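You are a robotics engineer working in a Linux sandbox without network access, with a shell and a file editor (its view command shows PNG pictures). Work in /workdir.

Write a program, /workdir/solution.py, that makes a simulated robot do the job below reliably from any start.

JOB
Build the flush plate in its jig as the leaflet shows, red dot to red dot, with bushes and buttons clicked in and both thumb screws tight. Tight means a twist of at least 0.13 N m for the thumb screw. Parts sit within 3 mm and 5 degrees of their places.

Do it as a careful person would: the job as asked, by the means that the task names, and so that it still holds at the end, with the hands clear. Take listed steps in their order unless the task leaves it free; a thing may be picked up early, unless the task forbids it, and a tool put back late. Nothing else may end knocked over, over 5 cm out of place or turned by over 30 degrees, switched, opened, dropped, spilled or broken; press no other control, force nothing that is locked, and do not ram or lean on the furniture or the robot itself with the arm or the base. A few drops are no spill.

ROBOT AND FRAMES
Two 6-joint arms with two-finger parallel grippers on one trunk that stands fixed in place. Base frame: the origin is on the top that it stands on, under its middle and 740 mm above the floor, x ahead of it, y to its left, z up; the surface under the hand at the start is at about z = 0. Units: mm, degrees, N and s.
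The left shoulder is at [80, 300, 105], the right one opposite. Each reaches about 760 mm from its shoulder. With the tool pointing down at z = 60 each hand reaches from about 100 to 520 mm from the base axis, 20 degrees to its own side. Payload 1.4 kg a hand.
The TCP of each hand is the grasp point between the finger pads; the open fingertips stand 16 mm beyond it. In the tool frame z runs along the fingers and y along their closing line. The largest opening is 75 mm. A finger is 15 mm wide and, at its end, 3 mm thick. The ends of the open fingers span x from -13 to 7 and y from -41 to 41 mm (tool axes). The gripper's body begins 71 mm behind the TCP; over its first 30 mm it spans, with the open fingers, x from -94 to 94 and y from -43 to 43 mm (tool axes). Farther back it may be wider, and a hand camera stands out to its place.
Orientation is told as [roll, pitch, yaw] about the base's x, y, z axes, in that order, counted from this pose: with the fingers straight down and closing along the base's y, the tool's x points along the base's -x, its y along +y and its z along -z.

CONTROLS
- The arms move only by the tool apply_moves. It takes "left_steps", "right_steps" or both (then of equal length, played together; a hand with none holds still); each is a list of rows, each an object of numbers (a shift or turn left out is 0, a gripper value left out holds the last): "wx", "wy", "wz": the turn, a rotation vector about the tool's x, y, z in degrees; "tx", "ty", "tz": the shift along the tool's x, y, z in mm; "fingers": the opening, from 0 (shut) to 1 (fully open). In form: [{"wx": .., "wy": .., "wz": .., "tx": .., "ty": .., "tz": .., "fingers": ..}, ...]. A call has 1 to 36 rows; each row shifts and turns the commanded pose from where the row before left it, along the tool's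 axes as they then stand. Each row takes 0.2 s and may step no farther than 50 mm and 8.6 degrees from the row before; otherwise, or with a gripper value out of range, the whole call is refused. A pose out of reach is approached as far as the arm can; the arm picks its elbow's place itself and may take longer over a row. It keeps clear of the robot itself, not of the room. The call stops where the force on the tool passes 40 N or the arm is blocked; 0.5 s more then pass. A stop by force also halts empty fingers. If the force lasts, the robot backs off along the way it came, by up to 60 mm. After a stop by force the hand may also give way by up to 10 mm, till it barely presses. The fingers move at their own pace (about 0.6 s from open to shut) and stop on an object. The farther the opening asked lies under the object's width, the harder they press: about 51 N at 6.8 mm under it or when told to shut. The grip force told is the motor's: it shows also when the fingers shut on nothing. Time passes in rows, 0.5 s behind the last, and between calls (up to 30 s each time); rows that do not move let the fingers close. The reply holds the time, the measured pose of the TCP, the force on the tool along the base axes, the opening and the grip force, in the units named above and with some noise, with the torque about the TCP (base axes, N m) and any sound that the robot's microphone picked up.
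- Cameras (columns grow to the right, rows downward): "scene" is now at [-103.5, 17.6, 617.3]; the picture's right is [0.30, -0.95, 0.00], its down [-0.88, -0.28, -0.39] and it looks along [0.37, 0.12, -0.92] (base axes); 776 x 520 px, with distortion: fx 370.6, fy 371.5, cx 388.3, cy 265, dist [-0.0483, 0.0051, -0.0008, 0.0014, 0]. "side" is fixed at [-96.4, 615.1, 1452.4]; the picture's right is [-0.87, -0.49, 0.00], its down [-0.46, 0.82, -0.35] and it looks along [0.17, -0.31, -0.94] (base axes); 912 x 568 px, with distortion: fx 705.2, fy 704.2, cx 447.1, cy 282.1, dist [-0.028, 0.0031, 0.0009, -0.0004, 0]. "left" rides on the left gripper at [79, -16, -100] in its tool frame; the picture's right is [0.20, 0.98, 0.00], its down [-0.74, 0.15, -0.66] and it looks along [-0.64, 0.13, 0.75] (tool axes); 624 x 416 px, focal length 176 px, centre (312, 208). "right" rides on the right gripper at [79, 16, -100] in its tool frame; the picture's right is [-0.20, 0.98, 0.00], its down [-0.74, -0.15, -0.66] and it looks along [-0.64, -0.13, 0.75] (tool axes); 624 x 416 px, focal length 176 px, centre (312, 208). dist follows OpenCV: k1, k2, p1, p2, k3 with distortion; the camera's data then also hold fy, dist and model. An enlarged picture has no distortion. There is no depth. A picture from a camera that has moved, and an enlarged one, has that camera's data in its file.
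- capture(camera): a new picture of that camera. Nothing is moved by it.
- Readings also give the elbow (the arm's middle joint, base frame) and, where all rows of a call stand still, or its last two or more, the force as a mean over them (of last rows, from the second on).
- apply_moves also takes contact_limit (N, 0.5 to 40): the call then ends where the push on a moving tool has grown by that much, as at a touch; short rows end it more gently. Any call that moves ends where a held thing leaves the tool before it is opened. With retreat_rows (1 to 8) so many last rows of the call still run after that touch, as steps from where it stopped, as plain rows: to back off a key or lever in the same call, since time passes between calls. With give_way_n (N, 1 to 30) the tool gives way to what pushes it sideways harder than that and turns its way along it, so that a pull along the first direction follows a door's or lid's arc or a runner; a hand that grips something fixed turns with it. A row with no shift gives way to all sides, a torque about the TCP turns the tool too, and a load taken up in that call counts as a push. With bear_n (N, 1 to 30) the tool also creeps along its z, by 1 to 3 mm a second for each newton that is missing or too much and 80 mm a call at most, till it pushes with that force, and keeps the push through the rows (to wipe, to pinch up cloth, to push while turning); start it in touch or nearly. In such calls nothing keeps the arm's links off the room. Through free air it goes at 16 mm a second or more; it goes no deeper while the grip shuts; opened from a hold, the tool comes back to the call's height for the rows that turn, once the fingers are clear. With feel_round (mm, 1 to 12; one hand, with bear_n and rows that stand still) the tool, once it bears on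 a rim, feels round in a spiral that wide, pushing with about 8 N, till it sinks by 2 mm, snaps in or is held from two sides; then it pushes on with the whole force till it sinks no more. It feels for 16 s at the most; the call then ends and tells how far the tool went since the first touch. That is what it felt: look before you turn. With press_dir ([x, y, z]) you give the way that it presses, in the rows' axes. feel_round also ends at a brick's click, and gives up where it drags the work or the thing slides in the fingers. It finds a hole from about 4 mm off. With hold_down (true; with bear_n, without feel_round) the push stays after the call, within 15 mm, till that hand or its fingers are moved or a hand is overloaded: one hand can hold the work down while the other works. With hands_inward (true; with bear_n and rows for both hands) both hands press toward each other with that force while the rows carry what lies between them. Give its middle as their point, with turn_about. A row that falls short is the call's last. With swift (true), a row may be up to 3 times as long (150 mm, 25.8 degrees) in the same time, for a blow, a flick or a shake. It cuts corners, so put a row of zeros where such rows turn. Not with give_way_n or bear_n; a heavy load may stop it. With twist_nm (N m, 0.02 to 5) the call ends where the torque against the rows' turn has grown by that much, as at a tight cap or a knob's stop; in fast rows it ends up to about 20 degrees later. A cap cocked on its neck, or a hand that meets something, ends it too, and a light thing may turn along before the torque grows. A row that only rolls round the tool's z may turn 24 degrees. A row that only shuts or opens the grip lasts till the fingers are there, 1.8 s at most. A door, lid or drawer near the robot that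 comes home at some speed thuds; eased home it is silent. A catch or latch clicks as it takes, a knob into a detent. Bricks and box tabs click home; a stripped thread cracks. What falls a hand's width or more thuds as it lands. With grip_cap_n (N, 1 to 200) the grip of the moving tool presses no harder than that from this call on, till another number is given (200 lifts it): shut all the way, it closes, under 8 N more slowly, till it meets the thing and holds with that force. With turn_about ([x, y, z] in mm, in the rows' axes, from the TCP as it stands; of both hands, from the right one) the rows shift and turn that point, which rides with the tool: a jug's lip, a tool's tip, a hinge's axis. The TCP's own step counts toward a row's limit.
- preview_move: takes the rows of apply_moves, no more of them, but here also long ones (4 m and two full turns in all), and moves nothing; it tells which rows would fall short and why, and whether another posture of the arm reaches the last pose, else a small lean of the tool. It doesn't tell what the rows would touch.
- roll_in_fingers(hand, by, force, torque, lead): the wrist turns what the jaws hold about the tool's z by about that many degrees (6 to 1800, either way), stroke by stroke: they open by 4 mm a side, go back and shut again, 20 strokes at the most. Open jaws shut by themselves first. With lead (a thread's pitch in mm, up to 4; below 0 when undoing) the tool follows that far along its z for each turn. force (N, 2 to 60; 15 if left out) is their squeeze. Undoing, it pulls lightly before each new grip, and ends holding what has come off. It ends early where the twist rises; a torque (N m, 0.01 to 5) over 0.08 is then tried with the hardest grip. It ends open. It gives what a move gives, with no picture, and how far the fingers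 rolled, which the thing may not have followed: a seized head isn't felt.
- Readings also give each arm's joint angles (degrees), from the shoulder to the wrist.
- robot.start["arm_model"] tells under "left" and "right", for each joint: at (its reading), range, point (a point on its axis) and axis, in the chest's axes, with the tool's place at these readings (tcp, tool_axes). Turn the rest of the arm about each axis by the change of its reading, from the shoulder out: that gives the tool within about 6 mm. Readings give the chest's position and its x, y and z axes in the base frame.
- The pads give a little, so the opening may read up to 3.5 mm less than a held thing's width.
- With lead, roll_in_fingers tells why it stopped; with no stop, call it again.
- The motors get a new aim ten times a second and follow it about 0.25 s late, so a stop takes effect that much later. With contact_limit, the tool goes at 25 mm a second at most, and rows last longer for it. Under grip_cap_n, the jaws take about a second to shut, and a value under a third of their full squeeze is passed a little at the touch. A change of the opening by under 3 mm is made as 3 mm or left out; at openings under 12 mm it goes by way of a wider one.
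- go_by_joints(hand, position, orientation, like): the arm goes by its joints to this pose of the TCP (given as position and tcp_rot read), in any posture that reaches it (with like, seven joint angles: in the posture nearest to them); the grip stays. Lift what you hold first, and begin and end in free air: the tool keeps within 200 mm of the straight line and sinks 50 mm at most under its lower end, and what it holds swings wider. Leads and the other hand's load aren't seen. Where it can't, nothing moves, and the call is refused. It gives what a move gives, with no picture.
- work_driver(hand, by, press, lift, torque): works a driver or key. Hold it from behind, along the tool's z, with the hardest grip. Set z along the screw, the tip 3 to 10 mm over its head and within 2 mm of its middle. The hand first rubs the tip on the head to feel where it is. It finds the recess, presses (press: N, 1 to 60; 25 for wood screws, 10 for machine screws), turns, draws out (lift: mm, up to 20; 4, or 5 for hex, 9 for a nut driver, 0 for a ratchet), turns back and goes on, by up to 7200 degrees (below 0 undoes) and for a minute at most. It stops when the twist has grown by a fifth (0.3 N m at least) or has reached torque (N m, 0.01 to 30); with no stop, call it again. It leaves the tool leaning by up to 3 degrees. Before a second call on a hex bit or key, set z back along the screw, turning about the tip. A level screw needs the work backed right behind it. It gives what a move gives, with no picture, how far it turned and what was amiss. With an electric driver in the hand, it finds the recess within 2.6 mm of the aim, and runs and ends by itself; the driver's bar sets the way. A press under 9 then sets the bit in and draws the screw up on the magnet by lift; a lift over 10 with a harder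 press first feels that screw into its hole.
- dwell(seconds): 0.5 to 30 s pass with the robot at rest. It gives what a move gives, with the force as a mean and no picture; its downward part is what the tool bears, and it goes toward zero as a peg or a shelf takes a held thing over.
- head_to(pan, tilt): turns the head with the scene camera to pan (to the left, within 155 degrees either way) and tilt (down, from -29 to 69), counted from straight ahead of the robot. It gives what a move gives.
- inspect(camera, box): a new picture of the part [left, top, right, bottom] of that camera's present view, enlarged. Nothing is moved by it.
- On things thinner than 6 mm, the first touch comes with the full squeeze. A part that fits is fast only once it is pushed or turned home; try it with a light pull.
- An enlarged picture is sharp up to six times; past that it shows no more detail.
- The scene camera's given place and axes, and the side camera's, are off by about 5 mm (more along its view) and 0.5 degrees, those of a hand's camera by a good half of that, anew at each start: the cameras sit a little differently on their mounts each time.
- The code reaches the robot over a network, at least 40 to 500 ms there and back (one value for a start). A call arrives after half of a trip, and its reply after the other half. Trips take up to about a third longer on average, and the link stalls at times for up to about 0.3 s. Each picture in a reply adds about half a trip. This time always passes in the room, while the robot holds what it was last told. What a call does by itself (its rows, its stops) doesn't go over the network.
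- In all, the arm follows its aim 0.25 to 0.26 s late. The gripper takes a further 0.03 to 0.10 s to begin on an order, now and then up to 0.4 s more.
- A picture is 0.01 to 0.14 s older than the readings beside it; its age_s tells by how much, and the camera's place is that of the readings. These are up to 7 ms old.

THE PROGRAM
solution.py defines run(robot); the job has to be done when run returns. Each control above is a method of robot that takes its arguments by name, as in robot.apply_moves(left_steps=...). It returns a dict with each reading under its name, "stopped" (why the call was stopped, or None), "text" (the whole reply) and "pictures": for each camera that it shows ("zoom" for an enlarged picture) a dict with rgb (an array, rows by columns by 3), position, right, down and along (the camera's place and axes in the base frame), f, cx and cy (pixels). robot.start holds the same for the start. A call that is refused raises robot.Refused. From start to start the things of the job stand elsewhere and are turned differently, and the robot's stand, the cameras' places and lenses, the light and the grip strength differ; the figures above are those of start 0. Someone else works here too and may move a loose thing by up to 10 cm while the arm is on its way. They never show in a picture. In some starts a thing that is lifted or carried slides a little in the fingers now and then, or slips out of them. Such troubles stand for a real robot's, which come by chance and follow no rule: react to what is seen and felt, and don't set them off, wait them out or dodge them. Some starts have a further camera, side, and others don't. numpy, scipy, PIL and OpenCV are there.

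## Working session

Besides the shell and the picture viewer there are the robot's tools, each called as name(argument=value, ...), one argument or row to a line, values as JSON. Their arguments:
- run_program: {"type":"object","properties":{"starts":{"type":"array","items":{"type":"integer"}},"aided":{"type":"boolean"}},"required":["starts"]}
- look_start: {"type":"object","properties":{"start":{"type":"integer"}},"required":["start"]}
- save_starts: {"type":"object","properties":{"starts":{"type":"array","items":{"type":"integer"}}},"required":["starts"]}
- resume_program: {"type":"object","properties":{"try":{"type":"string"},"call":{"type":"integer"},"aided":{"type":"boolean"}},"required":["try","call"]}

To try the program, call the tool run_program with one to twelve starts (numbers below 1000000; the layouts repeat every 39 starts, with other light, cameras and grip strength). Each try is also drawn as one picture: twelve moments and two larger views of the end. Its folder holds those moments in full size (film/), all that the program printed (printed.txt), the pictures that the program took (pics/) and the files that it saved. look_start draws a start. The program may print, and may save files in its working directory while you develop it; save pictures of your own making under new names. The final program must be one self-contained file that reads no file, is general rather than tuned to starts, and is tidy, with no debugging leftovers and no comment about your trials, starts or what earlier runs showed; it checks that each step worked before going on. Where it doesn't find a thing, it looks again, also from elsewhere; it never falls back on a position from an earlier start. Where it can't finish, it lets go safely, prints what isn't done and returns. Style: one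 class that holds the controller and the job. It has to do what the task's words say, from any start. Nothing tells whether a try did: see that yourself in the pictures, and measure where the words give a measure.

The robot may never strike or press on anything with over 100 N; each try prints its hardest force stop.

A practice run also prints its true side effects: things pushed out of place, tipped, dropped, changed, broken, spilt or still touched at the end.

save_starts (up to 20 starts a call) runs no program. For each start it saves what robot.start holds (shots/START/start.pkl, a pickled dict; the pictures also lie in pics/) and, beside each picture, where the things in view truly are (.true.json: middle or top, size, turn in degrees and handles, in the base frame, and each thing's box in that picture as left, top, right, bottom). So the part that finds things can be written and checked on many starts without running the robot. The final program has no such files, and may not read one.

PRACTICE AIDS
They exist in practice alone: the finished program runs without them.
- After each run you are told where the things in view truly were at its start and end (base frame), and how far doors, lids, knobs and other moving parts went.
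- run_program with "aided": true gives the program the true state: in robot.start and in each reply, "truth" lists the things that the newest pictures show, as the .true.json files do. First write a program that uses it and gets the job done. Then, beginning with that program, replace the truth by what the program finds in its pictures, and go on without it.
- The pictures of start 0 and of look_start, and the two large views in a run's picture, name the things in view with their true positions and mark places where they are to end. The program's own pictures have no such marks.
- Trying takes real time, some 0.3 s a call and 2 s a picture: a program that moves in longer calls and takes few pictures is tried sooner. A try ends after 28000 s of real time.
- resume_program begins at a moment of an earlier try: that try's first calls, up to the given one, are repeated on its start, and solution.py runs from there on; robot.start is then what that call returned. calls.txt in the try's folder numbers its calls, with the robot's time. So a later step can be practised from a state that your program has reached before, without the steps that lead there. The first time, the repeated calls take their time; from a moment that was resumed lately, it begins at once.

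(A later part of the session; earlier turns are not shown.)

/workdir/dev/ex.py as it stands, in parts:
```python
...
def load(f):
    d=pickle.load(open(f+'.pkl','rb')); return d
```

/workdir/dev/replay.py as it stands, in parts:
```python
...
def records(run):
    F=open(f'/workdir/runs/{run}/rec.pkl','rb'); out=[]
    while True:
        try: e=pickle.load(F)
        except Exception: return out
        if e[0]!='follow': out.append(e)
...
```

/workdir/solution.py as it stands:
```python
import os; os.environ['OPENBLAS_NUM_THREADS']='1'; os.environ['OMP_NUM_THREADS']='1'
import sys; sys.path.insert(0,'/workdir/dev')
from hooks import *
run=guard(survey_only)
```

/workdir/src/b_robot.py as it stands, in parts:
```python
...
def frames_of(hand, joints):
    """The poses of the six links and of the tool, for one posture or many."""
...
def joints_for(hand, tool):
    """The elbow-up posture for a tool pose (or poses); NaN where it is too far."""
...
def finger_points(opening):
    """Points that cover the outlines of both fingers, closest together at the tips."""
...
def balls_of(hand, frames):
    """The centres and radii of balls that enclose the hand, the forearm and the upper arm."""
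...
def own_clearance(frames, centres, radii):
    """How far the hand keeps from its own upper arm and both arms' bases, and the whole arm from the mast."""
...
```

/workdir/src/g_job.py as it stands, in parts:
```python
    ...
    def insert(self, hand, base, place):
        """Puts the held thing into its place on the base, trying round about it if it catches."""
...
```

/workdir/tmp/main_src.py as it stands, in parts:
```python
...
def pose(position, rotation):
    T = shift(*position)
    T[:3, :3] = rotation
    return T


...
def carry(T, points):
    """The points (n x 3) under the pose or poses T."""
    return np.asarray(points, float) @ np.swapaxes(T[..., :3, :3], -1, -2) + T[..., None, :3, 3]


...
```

```bash
cd /workdir && cat src/g_job.py
```

```text
    # Handling

    def make_ready(self, hand):
        self.park(OTHER[hand])
        if hand not in self.calibrated:
            self.calibrate(hand)

    def hover(self, hand, T, least, opening=None):
        """Travels to a posture high enough over a tool pose; returns how high that is."""
        height = self.safe_height(hand, T, least)
        self.travel(hand, self.stair(hand, T, height, height)[0], opening)
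        return height

    def lower(self, hand, T, high, low, opening=None, limit=12):
        """Goes straight down over a tool pose; returns whether something stopped it."""
        return self.follow(hand, self.stair(hand, T, high, low), opening, 0.3, contact_limit=limit)

    def sight(self, hand, thing, reach=4.0):
        """Looks closely at a thing; returns whether it is about where it was thought to be."""
        radius = thing.kind.model.radius
        return self.observe(self.look(hand, self.middle(thing), 1.2 * radius + 12), thing, reach)

    def confirm(self, hand, thing):
        """Makes sure of the poses of a thing and its neighbours; what has been moved is looked for around the hand."""
        view, middle = self.take_bearings(hand), self.middle(thing)
        near = [other for other in self.known() if other is not thing and other is not self.jig
                and not (other.built or other.base)
                and norm(carry(other.T, other.kind.model.edges[:, :3]) - middle, axis=1).min() < 45]
        gone = [other for other in near + [thing]
                if (other is thing or self.match(view, other).seen > 0.6) and not self.sight(hand, other, 8)]
        for other in self.known():
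            if any(one is other or one is other.base for one in gone):
                other.T = other.base = None
        if gone:
            self.search(view)
        return not any(other is thing for other in gone) and thing.T is not None

    def take(self, plan):
        """Picks a thing up; returns False if it turns out to lie otherwise than planned."""
        thing, hand, planned = plan.thing, plan.hand, plan.thing.T @ plan.grasp
        thing.tried[hand].append(planned)
        self.make_ready(hand)
        high = self.hover(hand, planned, HOVER, FULL_OPENING)
        if not self.confirm(hand, thing) or np.abs(to_twist(inv(planned) @ thing.T @ plan.grasp)).max() > 15:
            thing.tried[hand].pop()
            return False
        self.map_heights()
        if self.rate(hand, (thing.T @ plan.grasp)[None], min(plan.width + 4, FULL_OPENING), plan.rise, 1.5) == np.inf:
            return False
        openings = np.minimum(plan.width + np.array([24, 18, 14, 11, 9, 7, 5]), FULL_OPENING)
        opening = next((opening for opening in openings
                        if self.headroom(carry(thing.T @ plan.grasp, finger_points(opening)), 3) > 0), openings[-1])
        low = min(high, 5 - self.headroom(carry(thing.T @ plan.grasp, finger_points(0)), 3))
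        self.move(hand, self.stair(hand, thing.T @ plan.grasp, high, low), opening, 0.6)
        if not self.sight(hand, thing):
            thing.T = None
            self.withdraw(hand)
            return False
        T = thing.T @ plan.grasp
        self.settle(hand, shift(z=low) @ T, 2.5)
        self.lower(hand, T, low, 0)
        self.settle(hand, T, 2.2)
        self.grip(hand, 0, grip_cap_n=thing.kind.squeeze)
        if not -4.5 < self.opening(hand) - plan.width < 2:
            raise RuntimeError(f"the fingers have not got hold of the {thing.name}")
        thing.width, askew = self.opening(hand), to_twist(inv(self.tool(hand)) @ T) * (1, 0, 1, 0, 1, 0)
        self.assume(thing, from_twist(askew) @ inv(plan.grasp), IN_HAND, hand)
        T = self.tool(hand)
        self.move(hand, self.stair(hand, T, 0, self.safe_height(hand, T, plan.rise + 10)), pace=0.4)
        self.loosen(thing, SLIDE)
        self.loosen(self.rack, NUDGE)
        if not self.sight(hand, thing):
            raise RuntimeError(f"the {thing.name} does not sit in the fingers as it should")
        thing.tried = {hand: [] for hand in HANDS}
        return True

    def shove(self, plan):
        """Pushes a thing along the table with the shut fingers, and looks where it has got to."""
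        thing, hand, before = plan.thing, plan.hand, self.middle(plan.thing)
        self.make_ready(hand)
        high = self.hover(hand, plan.start, HOVER, FULL_OPENING)
        if not self.confirm(hand, thing) or norm(self.middle(thing) - before) > 6:
            return
        start, end = shift(*(self.middle(thing) - before) * (1, 1, 0)) @ np.array([plan.start, plan.end])
        self.grip(hand, 0, grip_cap_n=15)
        self.approach(hand, start, min(high, 30), 1.5)
        if not self.lower(hand, start, min(high, 30), 0):
            self.settle(hand, start, 2)
            shares = np.linspace(0, 1, 12)[1:, None]
            path = [self.stair(hand, shift(*offset) @ start, 0, 0)[0] for offset in shares * (end - start)[:3, 3]]
            self.follow(hand, path, pace=0.2, contact_limit=25)
            back = (start - end)[:3, 3]
            self.move(hand, self.stair(hand, shift(*5 * back / norm(back)) @ self.tool(hand), 1, 1)[:1], pace=0.2)
        self.withdraw(hand, 70)
        self.grip(hand, FULL_OPENING)
        self.loosen(self.rack, 2 * np.array(NUDGE))
        thing.T, thing.tried = None, {hand: [] for hand in HANDS}
        self.search(self.take_bearings(hand))

    def choose_pose(self, hand, goal, entry, early):
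        """The spin of the held thing that suits the goal best, how far above it to let go, and the cost."""
        thing = self.held(hand)
        earlies = np.repeat([0, early / 2, early, early + 2.5], len(thing.kind.spins))
        spins = np.tile(thing.kind.spins, (4, 1, 1))
        poses = shift(z=earlies) @ goal @ spins @ inv(thing.T)
        cost = self.rate(hand, poses, self.opening(hand) + 6, entry + 4 - early, 1) + earlies / (early + 1)
        cost += self.effort(hand, poses)
        return spins[cost.argmin()], earlies[cost.argmin()], cost.min()

    def put_down(self, hand, wished=None):
        """Lays the held thing on the table, at the wished place if that can be done."""
        thing = self.held(hand)
        self.map_heights()
        for drop, place in [wished] * (wished is not None) + self.resting_places(thing, {hand}):
            spin, early, cost = self.choose_pose(hand, drop, 4, 3)
            if cost < np.inf:
                break
        else:
            raise RuntimeError(f"there is no place to lay the {thing.name} down")
        T = drop @ spin @ inv(thing.T)
        high = self.hover(hand, T, 25)
        self.take_bearings(hand)
        self.move(hand, self.stair(hand, T, high, 10), pace=0.5)
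        self.follow(hand, self.stair(hand, T, 10, early - 0.5), pace=0.2)
        self.release(hand)
        self.assume(thing, place @ spin, resting(thing.kind, 3, 8))
        self.withdraw(hand)

    def aim(self, hand, base, place):
        """Looks at the held thing and its place together; returns the tool's pose that puts it there."""
        thing = self.held(hand)
        view = self.look(hand, (base.T @ place)[:3, 3] + (0, 0, thing.kind.entry), 1.2 * thing.kind.model.radius + 30)
        if not (self.observe(view, base, 3) and self.observe(view, thing, 3)):
            raise RuntimeError(f"the {thing.name} or its place is not seen")
        return base.T @ place @ inv(thing.T)

    def insert(self, hand, base, place):
        """Puts the held thing into its place on the base, trying round about it if it catches."""
        thing = self.held(hand)
        entry = thing.kind.entry
        self.map_heights()
        spin, early, cost = self.choose_pose(hand, base.T @ place, entry, thing.kind.early)
        if cost == np.inf:
            raise RuntimeError(f"the {thing.name} cannot be put in as it is held")
        place = place @ spin
        high = self.hover(hand, base.T @ place @ inv(thing.T), entry + 22)
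        self.loosen(thing, SLIDE)
        self.take_bearings(hand)
        T = self.aim(hand, base, place)
        clear = 3 - self.headroom(carry(T, self.hand_points(hand, self.opening(hand))), 3)
        self.approach(hand, T, np.clip(clear, entry + 6, high), 2.5)
        for offset in PECKS:
            T = self.aim(hand, base, place)
            sight = (T @ self.brackets[hand])[:2, Z]
            T = shift(*np.array([sight, sight[::-1] * (-1, 1)]).T @ offset / norm(sight)) @ T
            self.approach(hand, T, entry + 2, 1.5)
            if self.sink(hand, T, early):
                return
            self.approach(hand, T, entry + 5, 4)
            self.loosen(thing, SLIDE)
        raise RuntimeError(f"the {thing.name} does not go into its place")

    def height_over(self, hand, T):
        return self.tool(hand)[Z, 3] - T[Z, 3]

    def approach(self, hand, T, height, within, opening=None):
        """Goes straight up or down to a height over a tool pose."""
        self.move(hand, self.stair(hand, T, self.height_over(hand, T), height), opening, 0.5)
        self.settle(hand, shift(z=height) @ T, within)

    def sink(self, hand, T, early):
        """Lowers the held thing, circling lightly where it catches; returns whether it got down."""
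        caught = 0
        while (high := self.height_over(hand, T)) > early + 1.2 and caught < 2:
            low = max(high - 7, early - 2)
            if caught:
                circle = about(Z, np.arange(0, 720, 45))[:, :2, 0] * np.r_[2, 4:7:12j, 4, 2, 0][:, None]
                self.follow(hand, [self.stair(hand, shift(*xy) @ T, low, low)[0] for xy in circle], pace=0.12)
            else:
                self.follow(hand, self.stair(hand, T, high, low), pace=0.2)
            caught = caught + 1 if self.height_over(hand, T) > (high + low) / 2 else 0
        return self.height_over(hand, T) < early + 2

    def bear(self, hand, force):
        """Pushes straight down on what the tool touches, by aiming each joint as far as its stiffness asks."""
        joints = self.joints(hand)
        levers = swings_of(frames_of(hand, joints), shift(*self.tool(hand)[:3, 3]))[Z] * np.degrees(1)
        return self.follow(hand, [joints - force * levers / STIFFNESS], pace=20)

    def press(self, hand, most):
        """Pushes down ever harder until something clicks, and eases off."""
        for force in range(8, most + 1, 6):
            if self.clicked or self.bear(hand, force):
                break
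        self.bear(hand, force / 3)
        self.bear(hand, 0)

    def click(self, step):
        """Presses a part home with the finger tips of the handier arm."""
        thing, (top, opening) = step.thing, CLICKS[step.name]
        tips = np.array([shift(z=top) @ about(Z, heading) @ DOWN @ about(Y, tilt)
                         @ shift(np.interp(tilt, (-5, 5), (-6.3, 5.1)), 0, -FINGER_TIP)
                         for heading, tilt in product(range(0, 360, 15), range(-40, 41, 5))])
        self.map_heights()
        costs = np.array([self.rate(hand, shift(z=2) @ thing.T @ tips, opening, 10, 1)
                          + self.effort(hand, thing.T @ tips) for hand in HANDS])
        if costs.min() == np.inf:
            raise RuntimeError(f"no finger reaches the {thing.name}")
        hand, tip = HANDS[costs.min(1).argmin()], tips[costs.min(0).argmin()]
        self.make_ready(hand)
        self.hover(hand, thing.T @ tip, 40, FULL_OPENING)
        self.check(hand, step)
        self.clicked = False
        for most in (26, 32):
            if not self.clicked:
                self.approach(hand, thing.T @ tip, 6, 1.5, opening)
                self.follow(hand, self.stair(hand, thing.T @ tip, 6, -2), pace=0.2)
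                self.press(hand, most)
        self.withdraw(hand)
        self.grip(hand, FULL_OPENING)
        self.check(hand, step)
        if not self.clicked:
            print(f"The {thing.name} sits in its place and has been pressed hard, but no click was heard.")
        step.fast = True

    def stroke_for(self, hand, tips):
        """The longest clockwise sweep of postures about a vertical axis, with the finger tips at its origin."""
        poses = tips @ about(Z, np.arange(360, 0, -5)) @ DOWN @ shift(z=-FINGER_TIP)
        joints = joints_for(hand, poses)
        order = np.argsort(-np.nan_to_num(joints[:, 5]))
        free = (self.spare(hand, joints) > 3) & (self.clearance(hand, joints, self.rest[OTHER[hand]]) > 8)
        runs = np.split(order, np.flatnonzero(~free[order]))
        return max((joints[run[free[run]]] for run in runs), key=len)

    def tighten(self, step):
        """Runs a screw down stroke by stroke, the last ones with the hardest grip, until the twist stops the hand."""
        screw, tips = step.thing, shift(*step.place[:2, 3], PLATE_TOP + 4)
        hand = max(HANDS, key=lambda hand: len(self.stroke_for(hand, self.plate.T @ tips))
                   - norm(self.middle(screw) - BASE[hand]) / 50)
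        self.make_ready(hand)
        stops = 0
        for count in range(40):
            stroke = self.stroke_for(hand, self.plate.T @ tips)
            if len(stroke) < 6:
                raise RuntimeError("no hand can turn the screw")
            T = frames_of(hand, stroke[0])[6]
            if count == 0:
                self.hover(hand, T, 45, FULL_OPENING)
                self.take_bearings(hand)
                self.approach(hand, T, 18, 2, 32)
            else:
                self.move(hand, stroke[np.abs(stroke[:, 5] - self.joints(hand)[5]).argmin()::-1])
            self.observe(self.look(hand, self.middle(screw), 60), self.plate)
            self.loosen(screw, (0, 0, 1, 0, 0, 0))
            if not self.sight(hand, screw):
                self.withdraw(hand)
                self.check(hand, step)
            left = (inv(self.plate.T) @ screw.T)[Z, 3] - PLATE_TOP
            if stops == 2 and left < 2:
                step.fast = True
                return self.withdraw(hand)
            self.approach(hand, T, 0, 1.2)
            self.grip(hand, 0, grip_cap_n=15 if left > 3 and count < 8 else 200)
            if abs(self.opening(hand) - 21) > 2:
                raise RuntimeError("the fingers have not got hold of the screw")
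            stopped = self.follow(hand, stroke, twist_nm=TWIST)
            stops = min(stops + 1, 2) if stopped else 0
            self.grip(hand, 32)
        raise RuntimeError("the screw does not get tight")

    def release(self, hand, gap=4):
        thing = self.held(hand)
        T = self.where(thing)
        self.bear(hand, 0)
        self.grip(hand, self.opening(hand) + 2 + 2 * gap)
        self.assume(thing, T, (1, 1, 1, 2, 2, 2))

    # The job

    def lost(self):
        return [thing for thing in self.things if thing.T is None]

    def survey(self):
        """Finds the table and the things on it, with the arms first as they stand and then out of the way."""
        self.scan(LOOKALIKES[:2])
        self.rest = {hand: self.folded(hand, PARKING[0]) for hand in HANDS}
        for turn in range(9):
            if self.lost() or turn == 0:
                self.look_further(turn)
        self.find("jig")
        self.surveyed = True

    def look_further(self, turn):
        """Searches with the head while the arms point one way or another, and with the hands' cameras."""
        if turn % 9 < len(PARKING):
            for hand in HANDS:
                self.travel(hand, self.folded(hand, PARKING[turn % 9]))
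            self.scan()
        else:
            self.explore(turn % 2)

    def fetch(self, name, goal):
        """Gets a thing of that name into a hand with a grasp that suits the goal, by way of the table if need be."""
        for _ in range(12):
            for leeway in (0, 1):
                plan = min((self.plan(thing, goal, leeway) for thing in self.find(name)), key=lambda plan: plan.cost)
                if plan.cost < np.inf:
                    break
            stuck = plan.cost == np.inf or sum(map(len, plan.thing.tried.values())) > 2
            if stuck and (push := self.plan_shove(plan.thing)).cost < np.inf:
                self.shove(push)
            elif plan.cost == np.inf:
                plan.thing.T = None
                raise RuntimeError(f"no grasp takes the {name} to its place")
            elif self.take(plan):
                if plan.stop is None:
                    return plan.hand
                self.put_down(plan.hand, plan.stop)
        raise RuntimeError(f"the {name} cannot be got hold of")

    def find(self, name):
        """The loose things of that name; they are searched for if none is known."""
        for turn in range(20):
            found = [thing for thing in self.known() if thing.name == name and not thing.built]
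            if found:
                return found
            self.look_further(turn)
        raise RuntimeError(f"no {name} is found")

    def sits(self, hand, step):
        """Whether a close look shows a step's part in its place; None if it does not show the part at all."""
        thing = step.thing
        reach = 7 if step.name == "screw" else 0
        for doubt in (1.5, 5):
            self.assume(thing, step.place, (doubt, doubt, doubt + reach / 2, *[2 * doubt] * 3), base=step.base)
            if self.sight(hand, thing, 4 + reach / 2):
                off = inv(step.base.T @ step.place) @ thing.T
                beside = off[:3, 3] - (0, 0, np.clip(off[Z, 3], -reach, 0))
                ray = (inv(thing.T) @ self.tool(hand) @ self.brackets[hand])[:3, 3]
                unseen = ray * np.clip(beside @ ray / (ray @ ray), -DEPTH_DOUBT, DEPTH_DOUBT)
                return norm(beside - unseen) < 2.7 and off[Z, Z] > np.cos(np.radians(7))
        return None

    def check(self, hand, step):
        """Takes a part as built if it sits in its place, as seen from where the hand is or from elsewhere."""
        thing, seen = step.thing, None
        for roll in (None, 60, -60):
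            if roll is not None:
                self.travel(hand, self.viewpoint(hand, (step.base.T @ step.place)[:3, 3], roll), FULL_OPENING)
            self.take_bearings(hand)
            thing.built = True
            sits = self.sits(hand, step)
            if sits:
                return
            seen = seen if sits is None else thing.T
        step.thing, step.fast, thing.built, thing.T = None, False, False, None
        if seen is not None:
            self.assume(thing, seen, (2, 2, 2, 4, 4, 4))
        raise RuntimeError(f"the {thing.name} does not sit in its place")

    def fit(self, step):
        """Fetches a part and puts it in its place."""
        hand = self.fetch(step.name, step.base.T @ step.place)
        thing, self.clicked = self.held(hand), False
        self.insert(hand, step.base, step.place)
        if step.name == "bush":
            self.press(hand, 26)
        self.release(hand)
        step.thing, step.fast = thing, self.clicked if step.name in CLICKS else step.name != "screw"
        self.reviewed = False
        if step.base is not self.jig:
            self.loosen(step.base, PLAY)
        self.withdraw(hand)
        self.check(hand, step)

    def review(self):
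        """Looks again at the loose inner parts before they are covered."""
        hand = nearer_hand(self.middle(self.frame))
        self.make_ready(hand)
        self.travel(hand, self.viewpoint(hand, self.middle(self.frame)), FULL_OPENING)
        for step in self.stages[3] + self.stages[4]:
            self.check(hand, step)
        self.reviewed = True

    def recover(self):
        """Frees the hands after a setback, and looks round them for what has been lost."""
        for hand in HANDS:
            thing = self.held(hand)
            if thing:
                self.grip(hand, 0)
                if self.opening(hand) < max(thing.width - 5, 1.5):
                    thing.T = thing.hand = thing = None
            if not thing and self.reply[hand + "_grip_force"] > 3:
                self.grip(hand, self.opening(hand) + 12)
            if thing or np.abs(self.joints(hand) - self.rest[hand]).max() > 8:
                self.bear(hand, 0)
                self.withdraw(hand, 20)
                if thing:
                    self.sight(hand, thing)
                    self.put_down(hand)
                self.grip(hand, FULL_OPENING)
                self.search(self.take_bearings(hand))

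    def undone(self):
        """What is still to be done, in the leaflet's order: a description, a method and its arguments."""
        jobs = [] if self.surveyed else [("find the things", self.survey)]
        for stage in self.stages:
            empty = [step for step in stage if step.thing is None]
            if stage[0].name in ("plate", "large button") and len(empty) == len(stage) and not self.reviewed:
                jobs.append(("look over the inner parts", self.review))
            jobs += [(f"put in a {step.name}", self.fit, step) for step in empty]
            jobs += [(f"click in a {step.name}", self.click, step) for step in stage
                     if step.name in CLICKS and not step.fast]
            jobs += [("tighten a screw", self.tighten, step) for step in stage
                     if step.name == "screw" and not step.fast]
        return jobs

    def work(self):
        """Works through the leaflet, and gives up where the same job keeps failing."""
        setbacks, shaken = [], False
        while (jobs := self.undone()) and setbacks.count(jobs[0][0]) < 10:
            task, method, *arguments = jobs[0]
            try:
                if shaken:
                    self.recover()
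                shaken = False
                method(*arguments)
            except (RuntimeError, self.robot.Refused) as trouble:
                self.note(task, trouble)
                setbacks.append(task)
                shaken = True
        self.finish()

    @staticmethod
    def note(task, trouble):
        print(f"Setback while trying to {task}: {trouble}")

    def finish(self):
        """Lets go, brings the hands clear and tells how far the job has got."""
        for action, *arguments in [(self.recover,)] * any(map(self.held, HANDS)) + [(self.park, h) for h in HANDS]:
            try:
                action(*arguments)
            except (RuntimeError, self.robot.Refused) as trouble:
                self.note("clear the hands", trouble)
        jobs = [job[0] for job in self.undone()]
        print("Not done: " + ", ".join(jobs) if jobs else "The flush plate is built.")


def run(robot):
    Builder(robot).work()
```

```bash
cd /workdir && cat dev/hooks.py dev/off.py dev/truth.py dev/replay.py dev/ed.py dev/lay.py
```

```text
import sys, os, pickle, time, traceback, functools, json
sys.path.insert(0,'/workdir/dev')
import build, types
M=types.ModuleType('main'); sys.modules['main']=M
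SRC=build.source().replace('                if merit - kind.merit > best:','                NOTE(merit,name,score,T[2,2])\n                if merit - kind.merit > best:'); M.NOTE=lambda *a:N['merits'].append(a); open('main_src.py','w').write(SRC); exec(compile(SRC,os.path.abspath('main_src.py'),'exec'),M.__dict__)
from main import *
STEPS=[s for g in LEAFLET for s in g]
cv2.setNumThreads(1)
np.set_printoptions(precision=1,suppress=True,linewidth=200)
LOG=open('log.txt','w'); REC=open('rec.pkl','wb'); N=dict(calls=0,pic=0); CUR=[None]
def log(*a):
    b=CUR[0]; print(f"[{N['calls']:4d} {b.reply['clock'] if b else 0:6.1f}]",*a,file=LOG,flush=True)
class Spy:
    def __init__(s,robot): s._r=robot; s.start=robot.start; s.Refused=robot.Refused
    def __getattr__(s,k):
        f=getattr(s._r,k)
        def g(**kw):
            N['calls']+=1; r=f(**kw)
            if 'truth' in r: N['truth']=r['truth']
            pickle.dump((k,kw,{a:({c:{x:y for x,y in p.items() if x!='rgb'} for c,p in v.items()} if a=='pictures' else v) for a,v in r.items() if a not in('text','arm_model')}),REC); REC.flush()
            if k not in('capture','inspect','head_to'):
                h=kw.get('hand') or('left' if 'left_steps' in kw else 'right')
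                extra={a:b for a,b in r.items() if a not in s.start and a not in('truth',) and 'joints allow' not in a and 'mean force' not in a}
                opts={a:b for a,b in kw.items() if not a.endswith('_steps') and a not in('hand','press_dir')}
                rows=kw.get(h+'_steps',[])
                log(' ',k[:5],h[0],len(rows),opts or '',f"f={rows[0]['fingers']*75:.0f}" if rows and 'fingers' in rows[0] else '','->',np.array(r[h+'_position']),'F',np.array(r[h+'_force']),'w',r[h+'_grip_width'],r[h+'_grip_force'],r['stopped'] or '',extra or '')
            return r
        return g
_view_of=M.view_of
def view_of2(pic,cam,cast):
    v=_view_of(pic,cam,cast); N['pic']+=1; v.n=N['calls']; v.im=pic['rgb'][:,:,::-1].copy(); return v
M.view_of=view_of2
def overlay(view,model,T,colour,blk=()):
    for u in project(view,carry(T,visible_edges(view,model,T,blk)[:,:3])): cv2.circle(view.im,tuple(np.round(u*16).astype(int)),14,colour,-1,cv2.LINE_AA,4)
    os.makedirs('o',exist_ok=True); cv2.imwrite(f'o/{view.n:04d}.jpg',view.im,[1,92])
def short(T): 
    return f"{T[:3,3]} tilt {np.degrees(np.arccos(np.clip(T[2,2],-1,1))):.1f} yaw {np.degrees(np.arctan2(T[1,0],T[0,0])) if abs(T[2,2])>.7 else np.degrees(np.arctan2(T[1,2],T[0,2])):.1f}"
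def wrap(name):
    def deco(post):
        f=getattr(Builder,name)
        @functools.wraps(f)
        def g(self,*a,**k): return post(f,self,*a,**k)
        setattr(Builder,name,g)
    return deco
@wrap('__init__')
def _(f,self,robot): CUR[0]=None; f(self,robot); CUR[0]=self
@wrap('match')
def _(f,self,view,thing,*a,**k):
    if not hasattr(thing,'hand'): thing.hand=None
    r=f(self,view,thing,*a,**k); N['fit']=r; N.setdefault('fits',[]).append(r); r.eye=view.eye.copy(); return r
@wrap('observe')
def _(f,self,view,thing,*a,**k):
    N['fits']=[]; r=f(self,view,thing,*a,**k); fit=N['fits'][0]
    if len(N['fits'])>1 and (N['fit'].support>fit.support+.08 or fit.x@fit.x>40): log('SLID',thing.name,f'{fit.support:.2f} chi {fit.x@fit.x:.0f} -> {N["fit"].support:.2f}'); fit=N['fit']
    view.eye=fit.eye
    overlay(view,thing.kind.model,fit.T,(255,255,0) if r else (0,0,255),self.blockers(view,thing,fit.T)); view.eye=self.eye(view)
    log('see',view.camera[0],thing.name,'held' if thing.hand else '','OK' if r else 'NO',f'sup {fit.support:.2f} seen {fit.seen:.2f} chi {fit.x@fit.x:.1f} d',fit.x@fit.basis,short(self.where(thing)))
    return r
@wrap('recognise')
def _(f,self,view,hint,names):
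    N['merits']=[]; r=f(self,view,hint,names); log('recognise',view.n,hint[:2],names[0],'->',r[0],short(r[1]) if r[0] else '',' '.join(f'{n}:{m:.2f}({a:.2f},{z:.0f})' for m,n,a,z in sorted(N['merits'])[::-1][:3])); os.makedirs('o',exist_ok=True); cv2.imwrite(f'o/{view.n:04d}.jpg',view.im,[1,92]); return r
@wrap('take')
def _(f,self,p):
    thing=p.thing; T=thing.T@p.grasp
    log('PLAN',thing.name,short(thing.T),p.hand,f'cost {p.cost:.1f} rise {p.rise:.0f} w {p.width} q',joints_for(p.hand,T).round(),'tilt',round(np.degrees(np.arccos(-T[2,2]))),'via '+short(p.stop) if p.stop is not None else ''); return f(self,p)
def dump(b,name):
    d={k:v for k,v in b.__dict__.items() if k not in('robot','heights','reply','things','jig','rack','frame','plate','lenses','stages')}
    d['stages']=[[(st.thing.block if st.thing else None,st.fast) for st in g] for g in b.stages]
    d['things']=[{k:(v.block if k=='base' and v else v) for k,v in t.__dict__.items() if k!='kind'} for t in b.things]
    d['lenses']={c:SimpleNamespace(**{k:x for k,x in v.__dict__.items() if k not in('tone','classes','im')}) for c,v in b.lenses.items()}
    d['reply']={k:v for k,v in b.reply.items() if k not in('pictures','arm_model')}
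    import gzip; pickle.dump(d,gzip.open(name,'wb',1))
def restore(b,name):
    import gzip; d=pickle.load(gzip.open(name))
    for t,e in zip(b.things,d.pop('things')):
        t.__dict__.update(e)
        if t.base is not None: t.base=b.things[t.base if isinstance(t.base,int) else t.base.block]
    for g,e in zip(b.stages,d.pop('stages',[])):
        for st,(k,f) in zip(g,e): st.thing,st.fast=None if k is None else b.things[k],f
    b.__dict__.update(d)
def maps(b,name):
    b.map_heights(); h=b.heights[1][::5,::5]
    im=np.dstack([b.not_green*90+(b.room<1)*80,b.green*110+b.table*40,np.clip(h*5.,0,255)+(h>0)*60]).clip(0,255).astype(np.uint8)
    cv2.imwrite(name,im.transpose(1,0,2)[::-1,::-1])
def blank(start=0):
    st=pickle.load(open(f'/workdir/shots/{start}/start.pkl','rb'))
    return Builder(SimpleNamespace(start=st))
def load_pic(f):
    d=json.load(open(f[:-4]+'.json')); d['rgb']=cv2.imread(f)[:,:,::-1].copy(); return d
def resumed(robot,pkl):
    """Builder restored from a dump; the resumed robot.start supplies the readings."""
    st=pickle.load(open('/workdir/shots/0/start.pkl','rb'))
    spy=Spy(robot); real=spy.start; spy.start=st; b=Builder(spy); spy.start=real
    restore(b,'/workdir/runs/'+pkl)
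    if 'left_position' in real: b.reply=real
    N['calls']=b.__dict__.get('ncalls',0)
    return b
_dump=dump
def dump(b,name): b.ncalls=N['calls']; _dump(b,name); log('DUMP',name)
def rel(b,thing,base,place):
    T=inv(base.T@place)@b.where(thing); return f"{T[:3,3]} tilt {np.degrees(np.arccos(min(1,T[2,2]))):.1f} yaw {np.degrees(np.arctan2(T[1,0],T[0,0])):.1f}"
def guard(f):
    def run(robot):
        try: f(robot)
        except Exception as e: print(repr(e)[:100]); log('CRASH',traceback.format_exc()[-700:]); dump(CUR[0],'crash.pkl')
        print('cpu',round(time.process_time()),'calls',N['calls'])
    return run
@wrap('sink')
def _(f,self,hand,T,early):
    a=self.tool(hand)[:3,3]-T[:3,3]; r=f(self,hand,T,early); log('SINK',self.held(hand).name,r,'from',a,'to',self.tool(hand)[:3,3]-T[:3,3],'early',early); return r
@wrap('aim')
def _(f,self,hand,base,place):
    r=f(self,hand,base,place); t=self.held(hand)
    if 'truth' in N and base is not self.jig:
        L=N['truth'] if isinstance(N['truth'],list) else N['truth']['things']
        for u in L: N[u['name']]=np.array(u['centre'])
        u=min(L,key=lambda u:norm(u['centre']-self.middle(t))+100*(t.name.split()[-1] not in u['name']))
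        e=self.middle(t)-self.middle(base)-(u['centre']-N['back frame' if base is self.frame else 'face plate'])
        ray=self.middle(t)-(self.tool(hand)@self.brackets[hand])[:3,3]; ray/=norm(ray)
        log('TRUTH',t.name,hand[0],'est-true',e,f'deep {e@ray:.1f} side {norm(e-ray*(e@ray)):.1f}','tilt',u['tilt'],short(self.where(t)).split('tilt')[1][:5])
    return r
def note(task,trouble):
    log('SETBACK',task,':',trouble); N['setbacks']=N.get('setbacks',0)+1
    if N['setbacks']>N.get('most',9): raise KeyError('too many setbacks')
Builder.note=staticmethod(note)
def job(name):
    @wrap(name)
    def _(f,self,*a):
        log('STEP',name,a[0].name if a else ''); f(self,*a)
        log('DONE',name,*((a[0].name,a[0].fast,rel(self,a[0].thing,a[0].base,a[0].place)) if a else ('lost',[t.name for t in self.lost()])))
        dump(self,f"c{N['calls']}.pkl")
for name in('survey','fit','click','tighten','review'): job(name)
@wrap('sits')
def _(f,self,hand,step):
    r=f(self,hand,step)
    if not r: log('SITS',step.name,r,rel(self,step.thing,step.base,step.place))
    return r
def full(robot):
    b=Builder(Spy(robot)); b.work()
@wrap('follow')
def _(f,self,hand,waypoints,*a,**k):
    q0=self.joints(hand); l0=self.lead[hand].copy(); r=f(self,hand,waypoints,*a,**k)
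    pickle.dump(('follow',dict(hand=hand,q0=q0,l0=l0,goal=waypoints[-1],q1=self.joints(hand),l1=self.lead[hand].copy(),n=N['calls'],prev=waypoints[-2] if len(waypoints)>1 else q0),{}),REC); return r
NAMES={'back frame':'frame','face plate':'plate','blue push rod':'blue rod','green push rod':'green rod','guide bush':'bush','thumb screw':'screw'}
def survey_only(robot):
    b=Builder(Spy(robot)); b.survey(); dump(b,'survey.pkl'); print('lost',[t.name for t in b.lost()])
import sys; sys.path.insert(0,'/workdir/dev')
from hooks import *
from lay import things
NAMES={'back frame':'frame','face plate':'plate','blue push rod':'blue rod','green push rod':'green rod','guide bush':'bush','thumb screw':'screw'}
def true_pose(u):
    name=NAMES.get(u['name'],u['name']); k=KINDS[name]; yaw,tilt=u['yaw'],u['tilt']
    if 45<tilt<135: R=about(Z,yaw+(180 if name=='screw' else -90))@about(Y,tilt)
    else: R=about(Z,yaw)@about(Y,tilt if tilt>20 else 0)
    T=shift(*u['centre'])@R@shift(*-k.model.middle)
    low=carry(T,k.model.corners)[:,2].min()
    if abs(low)<2.5: T=shift(z=-low)@T
    return name,T
def scenario(s):
    b=blank(s); L=things(s)
    for u in L:
        if NAMES.get(u['name'],u['name']) not in KINDS: continue
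        name,T=true_pose(u)
        if b.missing(name): b.assume(b.missing(name)[0],T,(1,)*6)
    sp=[u for u in L if u['name']=='spring']; mid=np.mean([u['centre'] for u in sp],0)
    rack=shift(*mid[:2])@about(Z,sp[0]['yaw'])@shift(40,-24)
    view=b.lenses['scene']; view.eye=b.eye(view); b.chart(view)
    wood=coloured(view,'wood'); sc=lambda T:sample(wood,project(view,carry(T,level_grid(np.arange(-150,150,10),np.arange(-70,70,10),18).reshape(-1,3)))[None]).mean()
    jigs=[shift(x,y)@about(Z,-90) for x in(245,295) for y in range(-320,331,50)] if s%39!=22 else [shift(406,201)@about(Z,-135)]
    jigs=[T for T in jigs if norm(T[:2,3]-rack[:2,3])>270]
    b.assume(b.rack,rack,(1,)*6); b.assume(b.jig,max(jigs,key=sc),(1,)*6)
    b.green[:]=False; b.not_green[:]=False; b.chart(view)
    for h in HANDS: b.rest[h]=b.folded(h,65)
    return b
def why(b,s,t):
    b.map_heights(); k=t.kind; txt=''
    for h in HANDS:
        P=(t.T@k.spins[:,None]@k.grasps).reshape(-1,4,4); W=np.tile(k.widths,len(k.spins)); ok=(P[:,2,2]<-.5)&(np.abs(P[:,2,1])<.3); P,W=P[ok],W[ok]
        q=joints_for(h,P); sp=b.spare(h,q); ok=sp>2
        txt+=f' {h[0]} r={norm(b.middle(t)[:2]-BASE[h][:2]):.0f} spare {sp.max():.0f}'
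        if ok.any():
            P,q,W=P[ok],q[ok],W[ok]; cl=b.clearance(h,q,b.rest[OTHER[h]]); ti=np.array([b.headroom(carry(p,finger_points(w+8)),1) for p,w in zip(P,W)]); ov=b.headroom(carry(P,b.bodies[h]),10)
            txt+=f' n{len(P)} clear {cl.max():.0f} tight {ti.max():.1f} over {ov.max():.0f} all {((cl>5)&(ti>.8)&(ov>5)).sum()}'
    print('WHY',s,t.name,b.middle(t).round(),short(t.T)[short(t.T).index('tilt'):],'room',read_map(b.room,b.middle(t),CELL).round(),txt)
if __name__=='__main__':
    for s in map(int,sys.argv[1:]):
        b=scenario(s); out=[]
        for n,(name,base,place) in enumerate(STEPS):
            base=b.first(base); goal=base.T@place
            c=[t for t in b.known() if t.name==name and not t.built]
            if not c:
                out.append(name[:3]+'?'); continue
            w=name[:3]+':'
            for _ in range(4):
                for lee in(0,1):
                    p=min((b.plan(t,goal,lee) for t in c),key=lambda p:p.cost)
                    if p.cost<np.inf: break
                t=p.thing
                if p.cost==np.inf: w+='FAIL'; why(b,s,t); break
                w+=f"{p.hand[0]}{p.cost:.0f}"+'*'*lee
                if p.stop is None: break
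                t.T=p.stop
            out.append(w); t.T=goal; t.built=True
        print(s,b.jig.T[:2,3].round(),' '.join(out),flush=True)
import sys,re,collections,numpy as np
D=collections.defaultdict(list)
for d in sys.argv[1:]:
    last=None
    for l in open(d+'/log.txt'):
        m=re.search(r'TRUTH (.*) ([lr]) est-true \[(.*)\] deep (\S+) side (\S+) tilt (\S+) +(\S+)',l)
        if m: last=(m[1],float(m[4]),float(m[5]),float(m[6]),[float(x) for x in m[3].split()])
        if 'SINK' in l and last:
            D[last[0]].append((last[1],last[2],last[3],np.hypot(*last[4][:2]),last[4][2],'True' in l)); last=None
for k,v in D.items():
    a=np.array(v,float); print(f'{k:13s} n {len(a):3d} ok {a[:,5].mean():.2f} deep {np.median(a[:,0]):.1f}±{a[:,0].std():.1f} side {a[:,1].mean():.1f} max {a[:,1].max():.1f} xy {a[:,3].mean():.1f} max {a[:,3].max():.1f} z {np.median(a[:,4]):.1f} tilt {a[:,2].mean():.1f} max {a[:,2].max():.0f}')
import sys; sys.path.insert(0,'/workdir/dev')
from hooks import *
import glob
def records(run):
    F=open(f'/workdir/runs/{run}/rec.pkl','rb'); out=[]
    while True:
        try: e=pickle.load(F)
        except Exception: return out
        if e[0]!='follow': out.append(e)
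def pictures(run,first):
    """call number -> (reply, picture, camera)"""
    R=records(run); files=sorted(glob.glob(f'/workdir/runs/{run}/pics/*.png'),key=lambda f:int(f.split('/')[-1].split('_')[0])); js=[json.load(open(f[:-4]+'.json')) for f in files]
    out={}; reply=None; k=0
    for n,(name,kw,r) in enumerate(R,first+1):
        if 'left_position' in r and name not in('capture','inspect'): reply=r
        if name in('capture','inspect'):
            p=list(r['pictures'].values())[0]
            for j in range(k,len(js)):
                if abs(js[j]['f']-p['f'])<.2 and abs(js[j]['cx']-p['cx'])<.2 and norm(np.array(js[j]['position'])-p['position'])<.11 and norm(np.array(js[j]['along'])-p['along'])<2e-3:
                    out[n]=(reply,files[j],kw['camera'],p); k=j+1; break
    return out
def view_at(b,P,n):
    reply,f,cam,p=P[n]; b.reply=reply; p=dict(p); p['rgb']=cv2.imread(f)[:,:,::-1].copy()
    v=M.view_of(p,cam,b.casts[cam]); v.n=n
    for h in HANDS: b.forget_slack(h)
    v.eye=b.eye(v); return v
import glob
def sub(old,new,count=1):
    hits=[f for f in sorted(glob.glob('/workdir/src/*.py')) if old in open(f).read()]
    assert len(hits)==1,(hits,old[:80])
    s=open(hits[0]).read(); assert s.count(old)==count,(s.count(old),old[:80])
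    open(hits[0],'w').write(s.replace(old,new))
import json,glob,numpy as np
def things(s):
    out=[]
    for f in sorted(glob.glob(f'/workdir/shots/{s%39}/pics/*.true.json')):
        for t in json.load(open(f))['things']:
            if not any(t['name']==u['name'] and t['centre']==u['centre'] for u in out): out.append(t)
    return out
if __name__=='__main__':
    from collections import Counter
    print(Counter(t['name'] for s in range(39) for t in things(s)))
    for s in range(39):
        L=things(s)
        print(s,len(L),' '.join(f"{t['name'][:5]}({t['centre'][0]:.0f},{t['centre'][1]:.0f},{t['yaw']:.0f})" for t in L if t['name'][:4] in('back','face','asse','jig','part','leaf','inst') or 'jig' in t['name']))
```

```bash
cd /workdir && ls runs | tr '\n' ' ' | cut -c1-1500; echo; head -c 1500 runs/011_*/printed.txt; echo; grep -h "out of reach" runs/03[5-8]_*/log.txt | cut -c1-330 | head -20; grep -c "out of reach" runs/038_*/log.txt
```

```text
010_start0 010_start2 010_start22 010_start26 010_start33 010_start37 010_start8 010_start9 011_start45 011_start6 011_start84 012_start0 012_start2 012_start22 012_start6 013_start0 013_start2 013_start22 013_start6 014_start0 018_start0 019_start0 022_start0 023_start0 024_start0 025_start0 026_start0 027_start0 028_start0 029_start0 030_start0 031_start0 032_start0 033_start0 034_start0 035_start0 036_start0 037_start0 038_start1 038_start3 038_start4 038_start5 039_start100 039_start102 039_start104 039_start107 039_start109 039_start114 039_start115 039_start86 039_start87 039_start93 039_start94 039_start97 

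==> runs/011_start45/printed.txt <==

==> runs/011_start6/printed.txt <==

==> runs/011_start84/printed.txt <==

[ 120  160.5]   apply l 1   -> [287.6 222.1  33.2] F [ 0.1 -0.2 21.8] w 16.8 58.4  {'left hand out of reach, approached as far as the arm can': "row 1 (row 1: the arm would meet the robot's body; short by 13.0 mm and 3.0 degrees)"}
[ 295  418.6]   apply r 5  f=36 -> [ 164.9 -240.1   72.3] F [-0.2  0.4 -1. ] w 36.1 0.0  {'right hand out of reach, approached as far as the arm can': "row 2 (row 2: the arm would meet the robot's body; short by 11.0 mm and 0.0 degrees)"}
runs/038_start1/log.txt:1
runs/038_start3/log.txt:0
runs/038_start4/log.txt:0
runs/038_start5/log.txt:1
```

```bash
cd /workdir && grep -n -B14 -A8 "out of reach" runs/038_start1/log.txt | cut -c1-220; grep -rn "preview_move" --include=*.py . | grep -v "^./runs" | head -5; ls runs/011_start6 runs/012_start0
```

```text
193-[ 110  148.0]   apply l 20   -> [298.7 216.4  45.1] F [-3.   0.9  4.4] w 16.8 57.8  
194-[ 110  152.7] SINK bush False from [ 0.6 -0.4 10.8] to [ 2.9 -0.5  8.4] early 2.5
195-[ 111  152.7]   apply l 1   -> [295.7 216.7  49.7] F [ 0.7 -0.8 -3.4] w 16.8 58.2  
196-[ 112  153.5] see l frame  OK sup 0.75 seen 0.82 chi 2.2 d [-0.6 -0.4 -0.3 -0.1 -0.   0.2] [295.1 281.1  17.8] tilt 0.1 yaw -89.8
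197-[ 112  153.5] see l bush held OK sup 0.65 seen 0.71 chi 1.0 d [ 0.3 -0.1 -0.1  0.  -0.4  0.1] [297.1 216.8  35.1] tilt 0.5 yaw -15.0
198-[ 112  153.5] TRUTH bush l est-true [-1.   0.7 -0.3] deep -1.0 side 0.7 tilt 3  0.5 
199-[ 113  153.5]   apply l 1   -> [293.5 219.5  48.5] F [-3.5 -1.4 -2.6] w 16.8 58.0  
200-[ 114  154.7]   apply l 1   -> [292.8 220.7  46.1] F [-0.5  0.5  0.7] w 16.8 58.1  
201-[ 115  155.5]   apply l 4   -> [293.2 219.4  40.3] F [0.5 0.  2.7] w 16.8 57.8  
202-[ 116  157.0]   apply l 1   -> [293.2 218.4  40.1] F [2.2 2.8 6.3] w 16.8 58.1  
203-[ 116  157.8] SINK bush True from [0.4 0.5 9.5] to [ 0.8 -1.8  3.5] early 2.5
204-[ 117  157.8]   apply l 1   -> [292.7 219.6  39.5] F [-0.5  1.   7.9] w 16.8 58.1  
205-[ 118  158.7]   apply l 1   -> [290.3 220.   36.5] F [-0.9  1.  11.2] w 16.8 58.2  
206-[ 119  159.7]   apply l 1   -> [288.5 220.7  34.6] F [ 0.5  0.6 20. ] w 16.8 58.0  
207:[ 120  160.5]   apply l 1   -> [287.6 222.1  33.2] F [ 0.1 -0.2 21.8] w 16.8 58.4  {'left hand out of reach, approached as far as the arm can': "row 1 (row 1: the arm would meet the robot's body; short by 13.0 mm and
208-[ 121  161.3]   apply l 2   -> [292.6 219.4  39.6] F [1.2 0.6 7.8] w 16.8 58.2  
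209-[ 122  162.4]   apply l 2   -> [294.2 219.2  45.9] F [ 1.1  0.3 -1.7] w 16.8 57.9  
210-[ 123  163.5]   apply l 1   -> [298.2 217.7  55.2] F [ 1.6 -3.   0.4] w 16.8 58.0  
211-[ 124  164.4]   apply l 1  f=27 -> [298.  217.5  55.7] F [-0.5  0.  -0.1] w 26.7 0.0  
212-[ 125  165.5]   apply l 5   -> [302.4 217.4 113.4] F [-0.6 -0.1 -2. ] w 26.7 0.1  
213-[ 126  167.1] see l jig  OK sup 0.76 seen 0.62 chi 0.1 d [-0.2  0.5  0.5  0.1  0.   0.1] [294.9 280.7   0.3] tilt 0.1 yaw -89.9
214-[ 126  167.1] see l rack  OK sup 0.90 seen 0.87 chi 0.5 d [-0.2  0.4 -0.1  0.   0.   0.1] [265.7 -40.    0.5] tilt 0.2 yaw -89.9
215-[ 126  167.1] see l frame  OK sup 0.81 seen 0.96 chi 1.1 d [ 0.5  0.4 -0.3 -0.  -0.   0. ] [295.2 280.9  17.8] tilt 0.1 yaw -89.8
runs/011_start6:
calls.txt
film.png
pics
printed.txt
probe.pkl
solution.py

runs/012_start0:
cal.pkl
calls.txt
film.png
log.txt
main_src.py
maps.png
o
pics
printed.txt
solution.py
survey.pkl
```

```bash
cd /workdir && cat runs/011_start6/solution.py | head -40; python3 - <<'E'
import pickle
d=pickle.load(open('/workdir/runs/011_start6/probe.pkl','rb'))
print(type(d),len(d))
for e in (d[:3] if isinstance(d,list) else list(d.items())[:3]): print(str(e)[:700])
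E
grep -n "PLAN bush" runs/038_start1/log.txt | head -3
```

```text
import sys; sys.path.insert(0,'/workdir/dev')
from ex import *
import os
def run(robot):
    e=Ex(robot); rng=np.random.default_rng(os.getpid()); out=[]
    h='left'; p0,R0=e.pose(h); t0=time.time()
    while len(out)<900 and time.time()-t0<330:
        if rng.random()<.75:
            a=rng.uniform(-110,60); p=BASE[h]*[1,1,0]+Rz(a)@[rng.uniform(40,280),0,rng.uniform(15,200)*rng.random()**.5+10]
        else: p=np.array([rng.uniform(-60,200),rng.uniform(-160,200),rng.uniform(15,200)])
        R=Rz(radial(h,p))@Ry(rng.uniform(-45,40))@Rx(rng.uniform(-35,35))@Rz(rng.uniform(-130,130))@D0
        if not ok(h,p,R,3): continue
        row=dict(zip(['wx','wy','wz','tx','ty','tz'],map(float,np.r_[lg(R0.T@R),R0.T@(p-p0)])))
        try: t=robot.preview_move(left_steps=[row])['text']
        except robot.Refused as x: t='REF'+str(x)
        out.append((p,R,t))
    pickle.dump(out,open('probe.pkl','wb'))
<class 'list'> 900
(array([ 99.99522367, 165.62831735,  64.00212587]), array([[-0.71432711,  0.44744201,  0.53808218],
       [ 0.60317312,  0.78353307,  0.14919154],
       [-0.35485061,  0.43112827, -0.82958391]]), 'every row is in reach')
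(array([130.81458045,  80.30385571,  16.16126813]), array([[-0.49816539,  0.78865151, -0.36036099],
       [ 0.76261271,  0.20074083, -0.61491867],
       [-0.41261737, -0.58114707, -0.7014378 ]]), 'every row is in reach')
(array([173.51200783, 359.28779184,  60.54593043]), array([[-0.31722913,  0.80990803,  0.49337072],
       [ 0.93886495,  0.34160138,  0.04290813],
       [-0.13378448,  0.47682018, -0.86876017]]), "left hand would fall short: row 1 (row 1: the arm would meet the robot's body; short by 32.0 mm and 10.0 degrees; no clear posture reaches the last pose from here; it does with the tool turned by [-10.0, 28.0, -4.0] degrees about the base axes)")
116:[  60   91.7] PLAN bush [181.2 124.6   7.9] tilt 1.1 yaw 3.5 left cost 0.6 rise 6 w 18 q [-54.  -7. 133.  47.   4.  27.] tilt 8 
158:[  87  119.3] PLAN bush [515.5  23.3   7.9] tilt 0.1 yaw 2.1 left cost 3.0 rise 6 w 18 q [-32.  43.  71.  36.   2.   3.] tilt 30 
241:[ 140  182.0] PLAN bush [301.4 216.1  29.1] tilt 0.7 yaw -92.3 left cost 1.1 rise 6 w 18 q [-14.  -1. 122.  58.   7.  87.] tilt 7 
```

```bash
cd /workdir/tmp && cat > q1.py <<'E'
import sys; sys.path.insert(0,'/workdir/dev')
from replay import *
import pickle
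R=records('038_start1')
for n in range(114,123):
    k,kw,r=R[n-1]; print(n,k,kw.get('left_steps'),r.get('left_joint angles'))
rows=[]
for s in(45,6,84):
    for p,Rm,t in pickle.load(open(f'/workdir/runs/011_start{s}/probe.pkl','rb')):
        T=pose(p,Rm); q=joints_for('left',T); fr=frames_of('left',q); c,r=balls_of('left',fr)
        rows.append((carry(T,finger_points(75))[:,2].min(),own_clearance(fr,c,r),'reach' in t and 'every' in t,p))
a=[r for r in rows if r[0]<2 and r[1]>5]
for r in sorted(a,key=lambda r:r[0])[:25]: print(round(r[0],1),round(float(r[1])),r[2],r[3])
print(sum(1 for r in rows if r[1]>5 and not r[2]), sum(1 for r in rows if r[1]>5))
E
python3 q1.py
```

```text
114 apply_moves [{'tx': 3.684113747076921, 'ty': 0.03856958487983775, 'tz': 1.9161432589921716, 'wx': -0.055576522444618255, 'wy': 0.87962565840143, 'wz': -0.7475159931754571}] [11.9, -20.6, 0.0, 142.0, 31.2, 72.2, -30.2]
115 apply_moves [{'tx': -3.515924902279046, 'ty': -0.1278588132367986, 'tz': -0.33073556679530824, 'wx': 0.059794699856748394, 'wy': -1.1603504793039816, 'wz': 0.7744173267393514}, {'tx': 3.1984942560126797, 'ty': -0.3570483134249116, 'tz': 3.9771461568253503, 'wx': 0.28960702264811344, 'wy': 0.4903570540177646, 'wz': -0.18888549972917457}, {'tx': 1.4601719379664218, 'ty': 0.01715006435460964, 'tz': 2.2833182174404634, 'wx': -2.329128290499111e-15, 'wy': -1.086775966886128e-14, 'wz': 7.555413939640472e-15}, {'tx': 0.7228146181542954, 'ty': 0.0030124745161970168, 'tz': 1.1160696714225313, 'wx': 1.577327946589597e-15, 'wy': -4.3903793768886295e-15, 'wz': 3.2016073227050104e-15}] [11.7, -19.9, 0.0, 143.0, 29.4, 71.5, -30.7]
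116 apply_moves [{'tx': 1.1445698066800531, 'ty': 0.4808040847174766, 'tz': 1.2152336529842866, 'wx': -0.5211394745041059, 'wy': 0.1758222603099831, 'wz': -0.3003243928014009}] [12.0, -20.1, 0.0, 143.2, 29.0, 71.8, -30.2]
117 apply_moves [{'tx': 29.335604211970637, 'ty': -13.148514235087305, 'tz': 1.2706439320772986, 'wx': 2.5078378041477283, 'wy': 6.2616511433182005, 'wz': -2.102620759108045}] [11.9, -20.0, 0.0, 143.3, 29.1, 71.9, -30.2]
118 apply_moves [{'tx': 22.406694819310914, 'ty': -9.092195289808103, 'tz': 2.696040148361739, 'wx': 1.7708074068492798, 'wy': 4.752333665090226, 'wz': -1.5020915294901562}] [12.0, -19.4, 0.0, 143.3, 29.5, 72.0, -30.2]
119 apply_moves [{'tx': 22.63092072890354, 'ty': -8.14876924688781, 'tz': 3.8092541372646664, 'wx': 1.6848891488908047, 'wy': 4.970505241407685, 'wz': -1.3281654659380553}] [12.0, -19.3, 0.0, 143.5, 29.6, 72.1, -30.2]
120 apply_moves [{'tx': 21.38614337683731, 'ty': -8.18991437757495, 'tz': 3.6215593684361025, 'wx': 1.6543088528815282, 'wy': 4.503235040150402, 'wz': -0.9892757470388263}] [11.7, -19.3, 0.0, 143.8, 29.7, 72.1, -30.2]
121 apply_moves [{'tx': -28.21510854477162, 'ty': 10.274830791368515, 'tz': -8.616827092818259, 'wx': -2.2684855504037085, 'wy': -6.164456851029083, 'wz': 1.7260688712876537}, {'tx': -28.21510854477162, 'ty': 10.274830791368515, 'tz': -8.616827092818259, 'wx': -2.2684855504037085, 'wy': -6.164456851029083, 'wz': 1.7260688712876537}] [11.9, -20.1, 0.0, 143.3, 29.1, 71.8, -30.2]
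122 apply_moves [{'tx': -18.640918941082933, 'ty': 6.446401628239755, 'tz': -5.47626906861332, 'wx': -1.3971855719810853, 'wy': -3.8610401359802706, 'wz': 1.2455919337651409}, {'tx': -18.640918941082933, 'ty': 6.446401628239755, 'tz': -5.47626906861332, 'wx': -1.3971855719810853, 'wy': -3.8610401359802706, 'wz': 1.2455919337651409}] [11.6, -21.5, 0.0, 143.2, 29.3, 71.4, -30.2]
-28.4 76 True [224.8 510.3  10.6]
-20.7 22 True [174.3 277.8  13.3]
-20.3 34 True [195.5 456.8  12.6]
-19.9 6 True [130.8  80.3  16.2]
-19.2 128 True [294.6 256.2  12. ]
-18.5 19 True [220.9 187.8  15.5]
-18.4 13 True [103.9  33.2  17.8]
-18.2 12 True [103.5  25.9  14.5]
-17.7 73 True [172.9  93.4  15.2]
-16.6 103 True [339.5 314.5  14.2]
-16.0 17 True [300.3 317.9  19.4]
-15.9 40 True [173.3 182.9  17.1]
-15.7 118 True [324.5 380.7  12.4]
-15.6 105 True [254.4 359.7  16.2]
-15.4 31 True [198.3 171.7  19. ]
-15.3 79 True [175.2 -13.9  18.9]
-15.2 79 True [267.9 413.   18. ]
-14.2 60 True [322.2 336.9  23.7]
-13.7 63 True [212.6 259.6  20.9]
-13.5 86 True [231.6 137.4  16.6]
-13.4 16 False [132.6  42.   15. ]
-13.3 128 True [298.6 404.9  22. ]
-12.9 45 True [196.3 234.6  16.4]
-12.7 91 True [286.4 453.7  16.6]
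-12.1 148 True [324.9 353.1  17.5]
88 1481
```

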